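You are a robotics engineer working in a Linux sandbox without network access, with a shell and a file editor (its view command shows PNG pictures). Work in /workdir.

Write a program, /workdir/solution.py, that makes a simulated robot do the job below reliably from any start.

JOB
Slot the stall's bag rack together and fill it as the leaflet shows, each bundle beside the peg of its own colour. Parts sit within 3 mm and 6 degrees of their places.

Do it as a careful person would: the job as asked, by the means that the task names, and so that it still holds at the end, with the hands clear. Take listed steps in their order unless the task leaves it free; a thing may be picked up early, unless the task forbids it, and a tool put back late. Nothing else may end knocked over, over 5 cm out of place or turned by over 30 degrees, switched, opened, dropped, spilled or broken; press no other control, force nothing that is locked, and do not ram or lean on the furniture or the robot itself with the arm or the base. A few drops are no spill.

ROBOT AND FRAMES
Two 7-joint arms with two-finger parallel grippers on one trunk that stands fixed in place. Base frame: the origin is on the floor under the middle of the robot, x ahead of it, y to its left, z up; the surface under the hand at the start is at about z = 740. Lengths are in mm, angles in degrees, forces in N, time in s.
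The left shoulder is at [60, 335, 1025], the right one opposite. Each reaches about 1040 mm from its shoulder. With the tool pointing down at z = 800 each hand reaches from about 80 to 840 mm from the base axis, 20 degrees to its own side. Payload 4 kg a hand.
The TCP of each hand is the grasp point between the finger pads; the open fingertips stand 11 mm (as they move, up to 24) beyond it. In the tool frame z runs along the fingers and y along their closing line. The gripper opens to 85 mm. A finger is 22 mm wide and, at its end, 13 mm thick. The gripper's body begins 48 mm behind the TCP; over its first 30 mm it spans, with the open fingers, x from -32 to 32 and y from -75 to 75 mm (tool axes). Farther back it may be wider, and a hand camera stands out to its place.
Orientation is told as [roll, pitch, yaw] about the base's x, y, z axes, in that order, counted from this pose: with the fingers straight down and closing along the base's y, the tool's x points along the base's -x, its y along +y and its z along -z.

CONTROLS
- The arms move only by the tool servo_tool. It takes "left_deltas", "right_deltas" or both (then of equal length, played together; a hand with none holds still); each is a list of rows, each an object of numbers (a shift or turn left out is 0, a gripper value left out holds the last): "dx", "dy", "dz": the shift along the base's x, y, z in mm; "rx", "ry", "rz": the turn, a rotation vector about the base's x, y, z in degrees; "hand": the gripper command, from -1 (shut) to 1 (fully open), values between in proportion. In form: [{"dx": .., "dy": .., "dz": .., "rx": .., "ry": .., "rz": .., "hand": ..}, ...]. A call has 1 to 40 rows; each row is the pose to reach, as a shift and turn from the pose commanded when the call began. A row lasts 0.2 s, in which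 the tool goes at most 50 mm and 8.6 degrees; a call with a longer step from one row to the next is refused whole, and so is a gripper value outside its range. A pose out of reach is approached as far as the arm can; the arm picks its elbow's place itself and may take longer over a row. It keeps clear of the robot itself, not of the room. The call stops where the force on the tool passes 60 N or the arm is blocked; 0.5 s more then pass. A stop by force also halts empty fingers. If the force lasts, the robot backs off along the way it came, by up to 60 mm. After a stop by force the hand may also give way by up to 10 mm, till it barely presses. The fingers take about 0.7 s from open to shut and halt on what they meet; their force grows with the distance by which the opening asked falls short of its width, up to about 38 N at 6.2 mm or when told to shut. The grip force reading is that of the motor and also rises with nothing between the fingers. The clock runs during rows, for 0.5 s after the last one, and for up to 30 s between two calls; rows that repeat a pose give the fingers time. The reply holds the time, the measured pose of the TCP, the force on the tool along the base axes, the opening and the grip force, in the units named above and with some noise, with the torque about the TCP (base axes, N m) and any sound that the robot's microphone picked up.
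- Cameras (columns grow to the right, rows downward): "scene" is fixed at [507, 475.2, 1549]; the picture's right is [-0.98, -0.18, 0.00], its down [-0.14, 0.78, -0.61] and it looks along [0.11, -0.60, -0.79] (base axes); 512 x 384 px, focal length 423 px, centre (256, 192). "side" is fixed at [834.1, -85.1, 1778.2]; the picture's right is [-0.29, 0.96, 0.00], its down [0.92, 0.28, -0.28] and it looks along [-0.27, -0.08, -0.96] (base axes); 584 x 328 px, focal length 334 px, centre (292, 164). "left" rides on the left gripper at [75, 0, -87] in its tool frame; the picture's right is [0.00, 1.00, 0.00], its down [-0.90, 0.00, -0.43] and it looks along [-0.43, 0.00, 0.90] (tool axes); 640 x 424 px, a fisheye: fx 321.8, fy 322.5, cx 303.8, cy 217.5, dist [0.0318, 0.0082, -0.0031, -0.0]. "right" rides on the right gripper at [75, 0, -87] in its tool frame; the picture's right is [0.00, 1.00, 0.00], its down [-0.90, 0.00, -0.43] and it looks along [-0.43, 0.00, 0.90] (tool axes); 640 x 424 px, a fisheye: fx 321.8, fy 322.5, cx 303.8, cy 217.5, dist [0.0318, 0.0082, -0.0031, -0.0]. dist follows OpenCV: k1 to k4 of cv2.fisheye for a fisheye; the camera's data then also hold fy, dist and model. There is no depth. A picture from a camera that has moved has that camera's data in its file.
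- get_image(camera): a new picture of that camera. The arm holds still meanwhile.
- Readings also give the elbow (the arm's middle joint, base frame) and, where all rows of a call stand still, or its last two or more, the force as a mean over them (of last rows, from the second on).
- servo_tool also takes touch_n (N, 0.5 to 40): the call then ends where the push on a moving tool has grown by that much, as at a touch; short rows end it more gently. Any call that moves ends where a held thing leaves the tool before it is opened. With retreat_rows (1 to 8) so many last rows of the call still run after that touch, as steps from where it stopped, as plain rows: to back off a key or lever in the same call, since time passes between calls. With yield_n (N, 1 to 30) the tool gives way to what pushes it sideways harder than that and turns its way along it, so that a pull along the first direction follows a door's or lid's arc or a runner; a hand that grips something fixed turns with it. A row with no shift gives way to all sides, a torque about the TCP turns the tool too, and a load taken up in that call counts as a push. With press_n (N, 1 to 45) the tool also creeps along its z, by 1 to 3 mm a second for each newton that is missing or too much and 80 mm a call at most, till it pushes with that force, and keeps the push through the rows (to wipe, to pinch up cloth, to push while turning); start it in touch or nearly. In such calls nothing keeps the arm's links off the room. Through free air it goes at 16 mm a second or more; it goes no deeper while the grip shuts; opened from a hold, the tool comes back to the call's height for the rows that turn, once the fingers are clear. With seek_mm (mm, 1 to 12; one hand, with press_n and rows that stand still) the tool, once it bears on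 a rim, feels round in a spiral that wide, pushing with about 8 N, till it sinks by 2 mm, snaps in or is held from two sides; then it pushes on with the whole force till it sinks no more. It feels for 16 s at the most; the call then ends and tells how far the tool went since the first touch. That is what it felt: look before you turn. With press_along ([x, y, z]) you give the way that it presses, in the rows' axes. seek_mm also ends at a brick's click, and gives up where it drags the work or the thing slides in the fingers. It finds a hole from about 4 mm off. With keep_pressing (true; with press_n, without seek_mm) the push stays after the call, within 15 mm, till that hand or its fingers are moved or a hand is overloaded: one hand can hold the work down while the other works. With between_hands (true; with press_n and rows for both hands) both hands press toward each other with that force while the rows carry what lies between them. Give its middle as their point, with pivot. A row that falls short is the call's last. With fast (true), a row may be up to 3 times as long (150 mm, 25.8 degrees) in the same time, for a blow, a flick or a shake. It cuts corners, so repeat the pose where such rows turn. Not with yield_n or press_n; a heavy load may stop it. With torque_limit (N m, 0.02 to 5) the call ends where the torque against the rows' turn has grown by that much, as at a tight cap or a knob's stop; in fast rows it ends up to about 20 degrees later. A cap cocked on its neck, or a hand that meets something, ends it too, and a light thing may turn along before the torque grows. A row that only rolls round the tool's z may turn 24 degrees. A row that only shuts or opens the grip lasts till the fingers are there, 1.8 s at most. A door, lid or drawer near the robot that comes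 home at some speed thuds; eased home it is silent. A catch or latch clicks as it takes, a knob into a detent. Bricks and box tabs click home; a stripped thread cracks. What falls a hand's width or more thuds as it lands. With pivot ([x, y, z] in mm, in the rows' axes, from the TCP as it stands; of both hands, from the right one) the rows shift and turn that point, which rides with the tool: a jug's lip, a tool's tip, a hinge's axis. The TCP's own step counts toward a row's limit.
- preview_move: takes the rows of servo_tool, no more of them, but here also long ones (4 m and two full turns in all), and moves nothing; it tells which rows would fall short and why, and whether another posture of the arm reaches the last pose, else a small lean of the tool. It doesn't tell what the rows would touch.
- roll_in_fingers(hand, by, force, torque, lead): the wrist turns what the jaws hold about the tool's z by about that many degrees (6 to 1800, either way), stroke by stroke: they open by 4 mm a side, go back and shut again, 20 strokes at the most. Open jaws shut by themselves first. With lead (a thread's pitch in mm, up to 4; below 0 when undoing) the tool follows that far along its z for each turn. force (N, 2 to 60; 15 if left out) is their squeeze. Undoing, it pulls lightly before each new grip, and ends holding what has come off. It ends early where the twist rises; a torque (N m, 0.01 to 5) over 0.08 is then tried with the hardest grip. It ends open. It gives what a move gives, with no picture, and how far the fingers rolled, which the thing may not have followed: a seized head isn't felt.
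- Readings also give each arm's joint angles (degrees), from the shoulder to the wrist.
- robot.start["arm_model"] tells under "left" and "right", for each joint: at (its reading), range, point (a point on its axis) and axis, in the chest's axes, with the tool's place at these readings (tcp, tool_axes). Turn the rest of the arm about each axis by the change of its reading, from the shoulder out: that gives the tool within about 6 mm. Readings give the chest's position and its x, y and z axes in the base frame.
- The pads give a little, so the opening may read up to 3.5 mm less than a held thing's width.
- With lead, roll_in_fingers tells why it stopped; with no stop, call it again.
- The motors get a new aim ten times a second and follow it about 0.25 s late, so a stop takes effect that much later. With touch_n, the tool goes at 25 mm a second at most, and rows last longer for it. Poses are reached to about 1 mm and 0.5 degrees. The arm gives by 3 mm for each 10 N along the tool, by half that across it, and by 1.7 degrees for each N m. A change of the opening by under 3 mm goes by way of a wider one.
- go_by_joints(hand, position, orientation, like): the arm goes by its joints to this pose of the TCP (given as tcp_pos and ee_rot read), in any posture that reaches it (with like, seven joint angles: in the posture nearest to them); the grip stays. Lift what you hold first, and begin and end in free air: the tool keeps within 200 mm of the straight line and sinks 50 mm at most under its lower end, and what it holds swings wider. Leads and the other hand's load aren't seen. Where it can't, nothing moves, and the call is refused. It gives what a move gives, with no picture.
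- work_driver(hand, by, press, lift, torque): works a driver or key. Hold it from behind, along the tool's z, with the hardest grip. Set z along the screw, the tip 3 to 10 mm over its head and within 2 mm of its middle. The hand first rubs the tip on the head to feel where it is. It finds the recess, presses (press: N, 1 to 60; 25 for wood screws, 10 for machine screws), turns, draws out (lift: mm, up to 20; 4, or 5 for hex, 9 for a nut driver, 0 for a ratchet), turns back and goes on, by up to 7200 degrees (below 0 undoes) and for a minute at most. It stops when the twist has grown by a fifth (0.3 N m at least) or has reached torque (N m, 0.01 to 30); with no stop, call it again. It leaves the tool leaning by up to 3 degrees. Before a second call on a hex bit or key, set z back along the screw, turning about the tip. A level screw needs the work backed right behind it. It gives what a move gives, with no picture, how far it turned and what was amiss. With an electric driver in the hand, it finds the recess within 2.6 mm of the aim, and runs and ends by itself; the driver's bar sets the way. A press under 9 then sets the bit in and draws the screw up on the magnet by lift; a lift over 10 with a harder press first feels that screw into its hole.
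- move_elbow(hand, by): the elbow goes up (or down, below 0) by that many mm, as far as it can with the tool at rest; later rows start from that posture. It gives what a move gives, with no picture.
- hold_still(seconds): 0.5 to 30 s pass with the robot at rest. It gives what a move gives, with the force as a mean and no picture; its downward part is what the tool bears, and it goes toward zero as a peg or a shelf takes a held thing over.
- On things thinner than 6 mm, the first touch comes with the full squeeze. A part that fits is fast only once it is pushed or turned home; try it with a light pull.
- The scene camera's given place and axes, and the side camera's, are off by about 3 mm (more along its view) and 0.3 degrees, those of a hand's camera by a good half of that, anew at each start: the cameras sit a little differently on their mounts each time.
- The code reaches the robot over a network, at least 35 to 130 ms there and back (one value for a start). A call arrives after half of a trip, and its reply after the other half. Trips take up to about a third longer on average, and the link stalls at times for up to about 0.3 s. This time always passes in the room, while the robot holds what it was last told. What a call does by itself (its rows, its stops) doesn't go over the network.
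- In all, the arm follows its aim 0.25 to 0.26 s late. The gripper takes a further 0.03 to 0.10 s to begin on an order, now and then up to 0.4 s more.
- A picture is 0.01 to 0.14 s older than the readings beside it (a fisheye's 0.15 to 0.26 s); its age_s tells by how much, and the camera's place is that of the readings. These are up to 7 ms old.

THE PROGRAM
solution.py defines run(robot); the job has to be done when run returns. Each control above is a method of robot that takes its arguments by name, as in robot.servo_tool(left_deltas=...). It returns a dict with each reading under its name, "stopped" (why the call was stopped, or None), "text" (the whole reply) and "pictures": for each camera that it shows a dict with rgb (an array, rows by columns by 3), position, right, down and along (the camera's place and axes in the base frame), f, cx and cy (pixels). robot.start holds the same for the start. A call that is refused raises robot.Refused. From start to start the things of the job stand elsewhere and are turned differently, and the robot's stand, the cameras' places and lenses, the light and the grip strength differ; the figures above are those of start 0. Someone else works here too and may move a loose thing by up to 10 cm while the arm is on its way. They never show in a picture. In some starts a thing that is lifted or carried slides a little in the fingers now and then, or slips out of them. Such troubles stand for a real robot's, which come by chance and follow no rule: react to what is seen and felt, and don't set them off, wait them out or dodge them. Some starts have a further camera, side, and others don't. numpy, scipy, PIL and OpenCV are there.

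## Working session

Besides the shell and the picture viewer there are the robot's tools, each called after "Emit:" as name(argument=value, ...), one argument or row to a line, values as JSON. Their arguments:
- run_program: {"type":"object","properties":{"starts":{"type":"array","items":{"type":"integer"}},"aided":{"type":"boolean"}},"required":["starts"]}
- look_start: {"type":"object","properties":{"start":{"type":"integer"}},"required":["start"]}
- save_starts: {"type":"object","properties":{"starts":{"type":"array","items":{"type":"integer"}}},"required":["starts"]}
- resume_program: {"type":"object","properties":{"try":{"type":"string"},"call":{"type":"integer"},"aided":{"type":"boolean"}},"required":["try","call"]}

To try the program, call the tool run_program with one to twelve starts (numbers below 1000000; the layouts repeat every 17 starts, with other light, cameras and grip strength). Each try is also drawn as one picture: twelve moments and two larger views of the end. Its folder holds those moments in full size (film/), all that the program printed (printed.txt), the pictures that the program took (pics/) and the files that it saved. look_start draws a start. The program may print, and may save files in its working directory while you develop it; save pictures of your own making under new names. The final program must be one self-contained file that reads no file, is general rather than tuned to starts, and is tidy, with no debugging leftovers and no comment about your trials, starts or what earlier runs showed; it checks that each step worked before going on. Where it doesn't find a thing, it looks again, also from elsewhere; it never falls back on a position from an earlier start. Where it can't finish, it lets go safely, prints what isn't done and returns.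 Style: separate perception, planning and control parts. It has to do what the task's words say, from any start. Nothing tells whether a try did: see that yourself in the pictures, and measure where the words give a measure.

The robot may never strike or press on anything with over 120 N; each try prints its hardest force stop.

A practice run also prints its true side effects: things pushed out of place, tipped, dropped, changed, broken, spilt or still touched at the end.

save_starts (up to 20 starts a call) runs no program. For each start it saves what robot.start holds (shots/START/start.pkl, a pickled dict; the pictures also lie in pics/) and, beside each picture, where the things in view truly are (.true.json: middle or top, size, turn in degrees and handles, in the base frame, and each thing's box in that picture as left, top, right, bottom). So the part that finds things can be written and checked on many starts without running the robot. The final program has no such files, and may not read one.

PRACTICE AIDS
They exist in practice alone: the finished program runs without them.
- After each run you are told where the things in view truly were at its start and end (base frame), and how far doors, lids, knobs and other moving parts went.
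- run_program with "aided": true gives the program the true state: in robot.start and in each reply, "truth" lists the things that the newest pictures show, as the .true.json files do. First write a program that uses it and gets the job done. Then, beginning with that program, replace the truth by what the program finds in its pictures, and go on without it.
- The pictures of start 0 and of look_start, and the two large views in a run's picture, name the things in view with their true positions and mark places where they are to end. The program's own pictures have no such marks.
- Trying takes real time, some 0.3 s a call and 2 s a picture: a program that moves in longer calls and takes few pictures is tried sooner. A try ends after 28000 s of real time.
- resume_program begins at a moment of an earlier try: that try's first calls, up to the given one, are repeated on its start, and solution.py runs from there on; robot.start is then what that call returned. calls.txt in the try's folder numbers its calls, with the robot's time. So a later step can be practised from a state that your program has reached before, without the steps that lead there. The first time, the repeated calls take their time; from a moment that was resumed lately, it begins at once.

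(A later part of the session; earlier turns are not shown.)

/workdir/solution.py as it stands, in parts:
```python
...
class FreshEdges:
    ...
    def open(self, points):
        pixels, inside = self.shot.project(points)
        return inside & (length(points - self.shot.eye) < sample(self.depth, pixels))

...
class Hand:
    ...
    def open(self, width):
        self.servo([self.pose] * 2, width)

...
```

```bash
cd /workdir; ls; ls dev; wc -l src/*.py; cat dev/build.py; cat dev/wrap.py; free -m; df -h . | tail -1
```

```text
dev
pics
runs
shots
solution.py
src
start0
tt.py
v
acc.py
acc2.py
arm_model0.txt
b1.py
b2.py
b3.py
b4.py
b5.py
ba.py
ba2.py
ba3.py
bst.py
build.py
c1.py
c10.py
c11.py
c12.py
c2.py
c3.py
c4.py
c5.py
c6.py
c7.py
c8.py
c9.py
d.sh
d1.py
d2.py
dbg.py
drop.py
e1.py
e2.py
e3.py
e4.py
e5.py
e6.py
e7.py
e8.py
ed.py
f1.py
f2.py
f3.py
f4.py
fake.py
fall0.pkl
fall1.pkl
fall10.pkl
fall11.pkl
fall12.pkl
fall13.pkl
fall15.pkl
fall16.pkl
fall2.pkl
fall3.pkl
fall4.pkl
fall5.pkl
fall6.pkl
fall7.pkl
fall8.pkl
fall9.pkl
fl.py
g1.py
g2.py
g3.py
g4.py
g5.py
g6.py
g7.py
inj.py
jb.py
k1.py
k10.py
k11.py
k12.py
k13.py
k2.py
k3.py
k4.py
k5.py
k6.py
k7.py
k8.py
k9.py
keep
lay0.pkl
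lay1.pkl
lay10.pkl
lay11.pkl
lay12.pkl
lay13.pkl
lay14.pkl
lay15.pkl
lay16.pkl
lay2.pkl
lay3.pkl
lay4.pkl
lay5.pkl
lay6.pkl
lay7.pkl
lay8.pkl
lay9.pkl
lib0.py
mkev.py
mkset.py
moved.py
n.py
nr.py
nr2.py
nr3.py
nr4.py
o1.py
o2.py
o3.py
o4.py
o5.py
o6.py
p1.py
pg.py
plan1.py
plan2.py
plan3.py
plan4.py
q0.py
q1.py
q2.py
q3.py
q4.py
q5.py
r1.py
r2.py
r3.py
r4.py
r5.py
r6.py
res.py
resw.py
rp.py
run_survey.py
s2.py
s3.py
sc.py
slides.py
sm1.py
sol.py
sol_010.py
src_bak1
src_bak2
src_bak3
src_bak4
src_bak5
src_bak6
src_bak7
sv.py
t1.py
t2.py
t3.py
t4.py
t9.py
v1.py
vw.py
w1.py
w2.py
w3.py
w4.py
w5.py
wrap.py
x1.py
x2.py
x3.py
    18 src/00_head.py
   155 src/10_geom.py
   201 src/20_shapes.py
   218 src/30_vision.py
   309 src/35_find.py
   169 src/37_fallen.py
   161 src/40_scene.py
   235 src/45_observe.py
   107 src/50_reach.py
   682 src/55_plan.py
   143 src/60_control.py
   475 src/70_job.py
  2873 total
import glob,sys
src=''.join(open(f).read() for f in sorted(glob.glob('/workdir/src/*.py')))
extra=''.join(open(f).read() for f in sys.argv[1:])
open('/workdir/solution.py','w').write(src.rstrip('\n')+'\n'+extra)
open('/workdir/dev/sol.py','w').write(src)


import pickle, traceback, time
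np.set_printoptions(precision=2, suppress=True, linewidth=200)
_run = run
EVENTS = []; CAP = [1400]
def _pack(v, scene):
    if isinstance(v, Shot): return ('shot', v._i, v.pose, v.robot_boxes.poses, v.robot_boxes.halves)
    if isinstance(v, Part): return ('part', scene.parts.index(v))
    if isinstance(v, Boxes): return ('boxes', v.poses, v.halves)
    if isinstance(v, Place): return ('place', dict(v.__dict__))
    if isinstance(v, Match): return ('match', dict(v.__dict__))
    if isinstance(v, Shape): return ('shape', v.name)
    if isinstance(v, list): return ('list', [_pack(x, scene) for x in v])
    return ('raw', copy.deepcopy(v))
def _snap(scene):
    return dict(frames=dict(scene.frames), parts=[(_pack(p.place, scene), _pack(p.seat, scene), p.held) for p in scene.parts], last=[p.last for p in scene.parts])
def _spy(index):
    init = Shot.__init__
    def shot_init(self, picture, *a, **k):
        init(self, picture, *a, **k); self._i = picture.get('_i')
    Shot.__init__ = shot_init
    depth = [0]
    for name, f in list(vars(Observer).items()):
        if callable(f) and not name.startswith('_'):
            def g(self, *a, _f=f, _n=name, **k):
                e = None
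                if depth[0] == 0:
                    e = dict(i=index(), name=_n, args=[_pack(x, self.scene) for x in a], kw={n: _pack(x, self.scene) for n, x in k.items()}, scene=_snap(self.scene))
                    EVENTS.append(e)
                depth[0] += 1
                try: r = _f(self, *a, **k)
                finally: depth[0] -= 1
                if e: e['after'] = _snap(self.scene)
                return r
            setattr(Observer, name, g)
class Recorder:
    def __init__(s, robot):
        s._r = robot; s.start = robot.start; s.Refused = robot.Refused; s.log = []; s.n = 0; s.f = open('log00.pkl', 'wb'); s._add(('start', {}, s._slim(robot.start)))
    def _add(s, e):
        pickle.dump(e, s.f); s.f.flush(); s.log.append(None)
        if s.f.tell() > 30e6: s.n += 1; s.f = open('log%02d.pkl' % s.n, 'wb')
    def _slim(s, rep):
        for k, p in (rep.get('pictures') or {}).items(): p['_i'] = (len(s.log), k)
        rep = dict(rep)
        if rep.get('pictures'):
            rep['pictures'] = {k: dict(p, rgb=cv2.imencode('.png', np.asarray(p['rgb'], np.uint8), [cv2.IMWRITE_PNG_COMPRESSION, 1])[1]) for k, p in rep['pictures'].items()}
        return rep
    def __getattr__(s, name):
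        def call(**kw):
            if len(s.log) > CAP[0]: CAP[0] += 40; raise RuntimeError('STOP')
            rep = getattr(s._r, name)(**kw)
            s._add((name, kw, s._slim(rep)))
            return rep
        return call
def run(robot):
    import builtins
    rec = Recorder(robot); out = open('dbg.txt', 'w')
    _spy(lambda: len(rec.log) - 1)
    def pr(*a, **k):
        builtins.print('[%d]' % (len(rec.log) - 1), *a, file=out, flush=True)
        if not str(a[0]).startswith(('  ', 'MOVE', 'missing')): builtins.print(*a)
    globals()['print'] = pr
    t0 = time.time()
    try:
        _run(rec)
    except Exception:
        pr('CRASH', traceback.format_exc()[-900:])
    finally:
        pr('real', round(time.time() - t0), 'cpu', round(time.process_time()), 'calls', len(rec.log))
        pickle.dump(EVENTS, open('events.pkl', 'wb'))
               total        used        free      shared  buff/cache   available
Mem:            3987         338        3487          13         396        3649
Swap:              0           0           0
/dev/vda        252G  9.0G   73G  12% /
```

```bash
cd /workdir; cp -r src dev/src_bak8; rm -rf /tmp/slots; python3 dev/build.py dev/wrap.py; python3 -c "import ast;ast.parse(open('solution.py').read())"; cat src/00_head.py src/10_geom.py src/20_shapes.py
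```

```text
"""Assemble the stall's bag rack as its leaflet shows, and fill it.

The leaflet's steps: two slotted sides into the base's grooves, five cross walls onto them, four pegs into
the base, two posts, the sign into the posts, and each bundle beside the peg of its colour.

Lengths are in mm and angles in degrees; a pose is a 4 x 4 matrix in the robot's base frame.
"""
import contextlib
import copy
import itertools
from dataclasses import dataclass
from functools import cache, cached_property, lru_cache

import cv2
import numpy as np
from scipy import ndimage
from scipy.spatial.transform import Rotation


# ======================================================================================================
# Geometry
# ======================================================================================================

X, Y, Z = np.eye(3)


def shift(x=0.0, y=0.0, z=0.0):
    pose = np.eye(4)
    pose[:3, 3] = x, y, z
    return pose


def turn(axis, degrees=1.0):
    pose = np.eye(4)
    pose[:3, :3] = Rotation.from_rotvec(np.multiply(axis, degrees), degrees=True).as_matrix()
    return pose


def twist(six):
    return shift(*six[:3]) @ turn(six[3:])


def untwist(pose):
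    return np.r_[pose[:3, 3], Rotation.from_matrix(pose[:3, :3]).as_rotvec(degrees=True)]


def level(x, y, z, yaw=0.0):
    return shift(x, y, z) @ turn(Z, yaw)


def inv(pose):
    return np.linalg.inv(pose)


def apply(pose, points):
    return np.asarray(points, float) @ np.swapaxes(pose[..., :3, :3], -1, -2) + (
        pose[:3, 3] if pose.ndim == 2 else pose[..., None, :3, 3])


def place_of(pose):
    return pose[..., :3, 3]


def yaw_of(pose):
    return float(np.degrees(np.arctan2(pose[1, 0], pose[0, 0])))


def length(vectors):
    return np.linalg.norm(vectors, axis=-1)


def unit(vectors):
    return vectors / np.maximum(length(vectors), 1e-9)[..., None]


def angle(a, b):
    return np.degrees(np.arccos(np.clip(np.sum(unit(a) * unit(b), -1), -1, 1)))


def wrap(degrees):
    return (degrees + 180.0) % 360.0 - 180.0


def distance(a, b):
    return float(length(place_of(a) - place_of(b)))


def swing(a, b):
    """The shortest turn that takes direction a to direction b, as a rotation vector."""
    return unit(np.cross(a, b)) * angle(a, b)


class Boxes:
    """A set of oriented boxes, for clearances and lines of sight."""

    def __init__(self, poses=(), halves=()):
        self.poses = np.reshape(poses, (-1, 4, 4)).astype(float)
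        self.halves = np.reshape(halves, (-1, 3)).astype(float)

    @classmethod
    def spanning(cls, *spans):
        """Boxes given as (x0, x1, y0, y1, z0, z1)."""
        spans = np.reshape(spans, (-1, 3, 2))
        return cls([shift(*s.mean(1)) for s in spans], abs(spans[..., 1] - spans[..., 0]) / 2)

    @classmethod
    def bar(cls, a, b, half):
        return cls([shift(*(a + b) / 2) @ turn(swing(Z, b - a))], [(half, half, length(b - a) / 2 + half)])

    def __add__(self, other):
        return Boxes(np.concatenate([self.poses, other.poses]), np.concatenate([self.halves, other.halves]))

    def at(self, pose):
        return Boxes(pose @ self.poses, self.halves)

    def near(self, point, reach):
        keep = self.distances(point[None])[0] < reach
        return Boxes(self.poses[keep], self.halves[keep])

    def grown(self, by):
        return Boxes(self.poses, np.maximum(self.halves + by, 0.05))

    def heights(self):
        """The lowest and the highest z of each box."""
        extent = np.sum(abs(self.poses[:, 2, :3]) * self.halves, 1)
        return self.poses[:, 2, 3] - extent, self.poses[:, 2, 3] + extent

    def each(self):
        return [Boxes(pose, half) for pose, half in zip(self.poses, self.halves)]

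    def corners(self):
        signs = np.array(list(itertools.product((-1, 1), repeat=3)))
        return apply(self.poses, signs * self.halves[:, None]).reshape(-1, 3)

    def local(self, points):
        """Points in every box's own axes: points by boxes by 3."""
        axes = self.poses[:, :3, :3]
        turned = points @ axes.transpose(1, 0, 2).reshape(3, -1)
        return turned.reshape(len(points), len(axes), 3) - np.einsum('bi,bij->bj', place_of(self.poses), axes)

    def distances(self, points):
        return length(np.maximum(abs(self.local(points)) - self.halves, 0))

    def entries(self, eye, points):
        """Where the rays from an eye through points first enter a box, as shares of the way to the points."""
        start = self.local(eye[None])
        ray = self.local(points) - start
        ray = np.where(abs(ray) < 1e-9, 1e-9, ray)
        a, b = (-self.halves - start) / ray, (self.halves - start) / ray
        enter, leave = np.minimum(a, b).max(2), np.maximum(a, b).min(2)
        return np.where((enter < leave) & (enter > 0), enter, np.inf).min(1, initial=np.inf)

    def hide(self, eye, points):
        """Which of the points cannot be seen from the eye."""
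        return self.entries(eye, points) < 1

    def gaps(self, poses, others, limit=25.0):
        """Clearance from the other boxes, up to limit, with this set carried to each of the poses."""
        mine = (poses[:, None] @ self.poses).reshape(-1, 4, 4)
        halves = np.tile(self.halves, (len(poses), 1))
        extent = (abs(mine[:, :3, :3]) @ halves[..., None])[:, None, :, 0] + limit
        extent = extent + (abs(others.poses[:, :3, :3]) @ others.halves[..., None])[..., 0]
        i, j = np.nonzero((abs(place_of(mine)[:, None] - place_of(others.poses)) < extent).all(2))
        axes_a, axes_b = mine[i, :3, :3].transpose(0, 2, 1), others.poses[j, :3, :3].transpose(0, 2, 1)
        crossed = unit(np.cross(axes_a[:, :, None], axes_b[:, None]).reshape(-1, 9, 3) + 1e-7 * axes_a[:, :1])
        axes = np.concatenate([axes_a, axes_b, crossed], 1)
        apart = abs(axes @ (place_of(others.poses[j]) - place_of(mine[i]))[..., None])
        apart -= abs(axes @ mine[i, :3, :3]) @ halves[i, :, None]
        apart -= abs(axes @ others.poses[j, :3, :3]) @ others.halves[j, :, None]
        result = np.full(len(poses), limit)
        np.minimum.at(result, i // len(self.halves), apart[..., 0].max(1, initial=-1e9))
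        return result


# ======================================================================================================
# The kit and the gripper
# ======================================================================================================

def segment(a, b, spacing=8.0):
    """Samples along a straight edge: rows of a point and the edge's direction."""
    a, b = np.asarray(a, float), np.asarray(b, float)
    count = max(2, int(round(length(b - a) / spacing)))
    inset = min(0.35, 2.0 / length(b - a))
    along = np.linspace(inset, 1 - inset, count)[:, None]
    return np.hstack([a + along * (b - a), np.tile(unit(b - a), (count, 1))])


def loop(corners, spacing=8.0):
    return np.vstack([segment(a, b, spacing) for a, b in zip(corners, np.roll(corners, -1, 0))])


def rectangle(x0, x1, y0, y1, z, spacing=8.0):
    return loop([(x0, y0, z), (x1, y0, z), (x1, y1, z), (x0, y1, z)], spacing)


def circle(x, y, z, radius, count=10):
    a = np.arange(count) * 2 * np.pi / count
    return np.c_[x + radius * np.cos(a), y + radius * np.sin(a), z + 0 * a, -np.sin(a), np.cos(a), 0 * a]


def prism(outline, thickness, spacing=8.0):
    """The edges of an outline in the x-z plane that is extruded along y."""
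    half = thickness / 2
    faces = [loop([(x, y, z) for x, z in outline], spacing) for y in (-half, half)]
    return np.vstack(faces + [segment((x, -half, z), (x, half, z), 1.5 + thickness / 12) for x, z in outline])


def notched(width, height, slots=(), slot_width=6.4, depth=0.0):
    """A plate's outline with slots cut from its top edge (depth > 0) or its bottom edge (depth < 0)."""
    w, h = width / 2, height / 2 * (-1 if depth < 0 else 1)
    outline = [(w, h), (w, -h), (-w, -h), (-w, h)]
    for x in slots:
        x0, x1 = x - slot_width / 2, x + slot_width / 2
        outline += [(x0, h), (x0, h - depth), (x1, h - depth), (x1, h)]
    return outline


class Shape:
    """A thing's model: the boxes that it fills and the edges that it shows."""

    def __init__(self, name, boxes, lines):
        self.name, self.boxes, self.lines = name, boxes, lines
        corners = boxes.corners()
        self.size = corners.max(0) - corners.min(0)
        self.flips = [np.eye(4), turn(X, 180)]        # the ways round in which it fills the same box

    def edges(self, eye):
        """The edge samples that the thing itself leaves in sight of an eye, given in its own frame."""
        return self.lines[~self.boxes.grown(-0.4).hide(eye, self.lines[:, :3])]


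def assembly(members):
    """Shapes, each given with its pose, as one shape."""
    lines = [np.c_[apply(pose, shape.lines[:, :3]), shape.lines[:, 3:] @ pose[:3, :3].T] for shape, pose in members]
    return Shape('assembly', sum((shape.boxes.at(pose) for shape, pose in members), Boxes()), np.vstack(lines))


class PegShape(Shape):
    """A round head on a stem; the origin is the middle of the head and the stem points along -z."""
    RADIUS, HALF, STEM_RADIUS, TIP = 9.5, 10.0, 4.0, -24.0

    def __init__(self):
        boxes = Boxes.spanning((-8.5, 8.5, -8.5, 8.5, -self.HALF, self.HALF), (-4, 4, -4, 4, self.TIP, -self.HALF))
        super().__init__('peg', boxes, np.zeros((0, 6)))
        self.size = np.array([19.0, 19.0, 34.0])

    def edges(self, eye):
        head = self.outline(eye, self.RADIUS, -self.HALF, self.HALF, 1.0)
        stem = self.outline(eye, self.STEM_RADIUS, self.TIP, -self.HALF, 0.5)
        ray = eye - stem[:, :3]
        sight = stem[:, None, :3] + np.linspace(1, 30, 20)[:, None] * unit(ray)[:, None]
        hidden = ((length(sight[..., :2]) < self.RADIUS + 0.5) & (abs(sight[..., 2]) < self.HALF)).any(1)
        return np.vstack([head, stem[~hidden & (stem[:, 2] < -self.HALF - 1)]])

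    @staticmethod
    def outline(eye, radius, low, high, bevel):
        toward = np.arctan2(eye[1], eye[0])
        spread = np.arccos(min(1.0, radius / max(length(eye[:2]), 1e-6)))
        rows = []
        for z, outward in ((low, -1), (high, 1)):
            rim = circle(0, 0, z - outward * bevel * 0.4, radius - bevel * 0.4, int(radius * 3))
            facing = rim[:, :2] @ eye[:2] > radius ** 2
            rows.append(rim[facing != ((eye[2] - z) * outward > 0)])
        if spread > 0.3:
            for a in (toward - spread, toward + spread):
                x, y = radius * np.cos(a), radius * np.sin(a)
                rows.append(segment((x, y, low), (x, y, high), 3.0))
        return np.vstack(rows)


def plate(name, width, thickness, height, **slots):
    boxes = Boxes([np.eye(4)], [(width / 2, thickness / 2, height / 2)])
    return Shape(name, boxes, prism(notched(width, height, **slots), thickness))


COLOURS = ('red', 'green', 'purple', 'orange')        # from the sign's end to the front, as on the leaflet
# Paints, by hue, least saturation and how far brightness makes up for saturation (see tones_of).
PAINTS = {'red': (10, 0.45, 0), 'green': (-147, 0.3, 0), 'purple': (68, 0.33, 0), 'orange': (-54, 0.54, 0.7),
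          'teal': (172, 0.22, 0), 'wood': (-52, 0.13, 0)}
WALL_Y = (96.0, 48.0, 0.0, -48.0, -96.0)
BAY_Y = (72.0, 24.0, -24.0, -72.0)
GROOVE_X, PEG_X, POST_X, POST_Y = 88.5, 122.0, 60.0, 132.0
BASE_HEIGHT, BAR_HEIGHT, SOCKET_DEPTH = 22.0, 20.0, 14.0
POST_SLOT, SIGN_NOTCH, BAND = 26.0, 12.0, 13.0
TABLE, STAND_FLOOR = 740.0, 6.0
WORKSPACE = (180, 980, -700, 560)
BAR_HOLES = (-130.0, -78.0, -26.0, 26.0)
BAR_POSTS = (78.0, 130.0)
STAND_SLOTS = np.arange(-140.0, 141.0, 40.0)

SIDE = plate('side', 228, 6, 68, slots=WALL_Y[::-1], slot_width=7.0, depth=27.0)
WALL = plate('wall', 208, 6, 64, slots=(-GROOVE_X, GROOVE_X), depth=-27.0)
SIGN = plate('sign', 200, 4, 70, slots=(-POST_X, POST_X), slot_width=16.4, depth=-SIGN_NOTCH)
SIGN.lines = np.vstack([SIGN.lines] + [                                # its printed panels
    loop([(-94.5, y, -19.6), (94.5, y, -19.6), (94.5, y, 29.5), (-94.5, y, 29.5)], 12.0) for y in (-2, 2)])
POST = plate('post', 16, 16, 140, slots=(0,), slot_width=4.4, depth=POST_SLOT)
POST.lines = POST.lines[:, [1, 0, 2, 4, 3, 5]]                         # its slot runs along x, as the sign does
POST.flips = [flip @ turn(Z, degrees) for flip in POST.flips for degrees in (0, 90)]
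BUNDLE = plate('bundle', 163, 34, 103)
BUNDLE.lines = np.vstack([BUNDLE.lines] + [                            # its band
    segment((x, y, z), end, spacing) for x in (-BAND, BAND) for y, z in ((-17, 51.5), (17, -51.5))
    for end, spacing in (((x, -y, z), 3.0), ((x, y, -z), 10.0))])
PEG = PegShape()

# The rack's frame lies on the base's top face, midway between the grooves: x toward the pegs, y toward the sign.
BASE_OUTLINE = (-107.75, 138.25, -126.0, 152.0)
BASE = Shape('base', Boxes.spanning((*BASE_OUTLINE, -BASE_HEIGHT, 0)), np.vstack(
    [rectangle(*BASE_OUTLINE, 0, 16.0)]
    + [rectangle(x - 3.2, x + 3.2, -114.2, 114.2, 0, 10.0) for x in (-GROOVE_X, GROOVE_X)]
    + [rectangle(x - 8.2, x + 8.2, POST_Y - 8.2, POST_Y + 8.2, 0, 4.0) for x in (-POST_X, POST_X)]
    + [circle(PEG_X, y, 0, 4.2) for y in BAY_Y]))
# The bar in which the pegs and posts are kept; its frame lies on its top face with x toward the posts.
BAR = Shape('bar', Boxes.spanning((-154, 154, -20, 20, -BAR_HEIGHT, 0)), np.vstack(
    [rectangle(-154, 154, -20, 20, z, 14.0) for z in (0, -BAR_HEIGHT)] + [circle(x, 0, 0, 4.2) for x in BAR_HOLES]
    + [segment((x, -18, z), (x, 18, z), 2.5) for x in (-154, 154) for z in (0, -BAR_HEIGHT)]))

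# The plates' stand; its frame lies on the table, with x along the plates.
STAND_COMBS = ((-48, -28), (28, 48))
STAND = Shape('stand', Boxes.spanning((-79.5, 79.5, -157.5, 157.5, 0, STAND_FLOOR),
                                      *((*comb, -157.5, 157.5, STAND_FLOOR, 22) for comb in STAND_COMBS)), np.vstack(
    [rectangle(-79.5, 79.5, -157.5, 157.5, STAND_FLOOR, 12.0)]
    + [rectangle(*comb, y + 4, y + 36, 22) for comb in STAND_COMBS for y in STAND_SLOTS[:-1]]))
# The leaflet's board; its frame lies midway on its foot, with z up the board and x out of its back.
LEAFLET = Shape('leaflet', Boxes.spanning((0, 4, -210, 210, 0, 300)),
                loop([(0, -210, 0), (0, 210, 0), (0, 210, 300), (0, -210, 300)], 14.0))
LEAFLET_LEAN = 30.0

# The table; its frame lies on its near edge, with x across the top.
TOP = Shape('table', Boxes.spanning((0, 1500, -1500, 1500, -TABLE, 0)), segment((0, -450, 0), (0, 450, 0), 10.0))

# The edges of the open finger pads in the tool frame, by which a hand's camera is located on its mount.
PADS = Shape('pads', Boxes.spanning((0, 1, 0, 1, -301, -300)), np.vstack([
    segment(np.multiply(a, (1, side, 1)), np.multiply(b, (1, side, 1)), spacing)
    for side in (-1, 1) for a, b, spacing in (
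        ((11, 42.9, -24), (11, 42.9, 8), 3), ((11, 49.6, -24), (11, 49.6, 8), 3),
        ((11, 42.9, 10.2), (11, 49.6, 10.2), 1.2), ((11, 42.9, -26.7), (11, 49.6, -26.7), 1.2),
        ((9, 42.6, 10.2), (-8, 42.6, 10.2), 2), ((-10.1, 42.6, -22), (-10.1, 42.6, 6), 3))]))
CAMERA_MOUNT = shift(75, 0, -87) @ turn(Y, -25.5) @ turn(Z, 90)
FINGER = 13.0                                         # a finger's thickness
PAD_DEPTH = 14.0                                      # how far beyond the TCP the pads bear on a held part
DOWN = turn(Y, 180)                                   # the tool's axes with the fingers straight down


def finger_reach(width):
    """How far the fingertips stand beyond the TCP at an opening."""
    return float(np.interp(width, (0, 20, 35, 47, 65, 85), (24.0, 23.6, 22.5, 21.0, 17.3, 11.0)))


def sliding_freedoms(grip):
    """Which of a held part's six freedoms the pads leave open, given its pose in the tool frame."""
    closing = abs(grip[1, :3]) > 0.7
    return np.r_[~closing, closing]


def gripper_boxes(width, back=0.0):
    """The hand at an opening, in the tool frame, with the room that it takes to draw back along its fingers."""
    y, tip = width / 2, finger_reach(width)
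    pairs = [(-11, 11, y, y + FINGER, tip - 45, tip),                  # finger
             (-13, 13, y + 3, y + 32, tip - 57, tip - 43),             # its lever
             (-13, 13, y + 25, y + 35, tip - 57, tip - 27),            # the lever's heel
             (-19.5, 19.5, min(y + 3, 6), y + 17, -60, tip - 45),      # inner link
             (-15, 15, 57, 75, -95, -36),                              # outer link
             (-30, 30, 20, 40, -100, -62),                             # the palm's flank
             (-26, 26, 38, 45, -130, -95)]
    mirrored = [(x0, x1, -y1, -y0, z0, z1) for x0, x1, y0, y1, z0, z1 in pairs]
    spans = [*pairs, *mirrored,
             (-30, 30, -24, 24, -100, -49),                            # palm
             (-15, 15, -57, 57, -95, -72),
             (-38, 38, -38, 38, -310, -100),                           # wrist
             (-54, -29, -17, 17, -122, -82),
             (38, 99, -16, 16, -128, -90),                             # camera
             (63, 90, -16, 16, -90, -83),
             (35, 82, -46, 46, -180, -128)]
    return Boxes.spanning(*(np.array(spans) - (0, 0, 0, 0, back, 0)))
```

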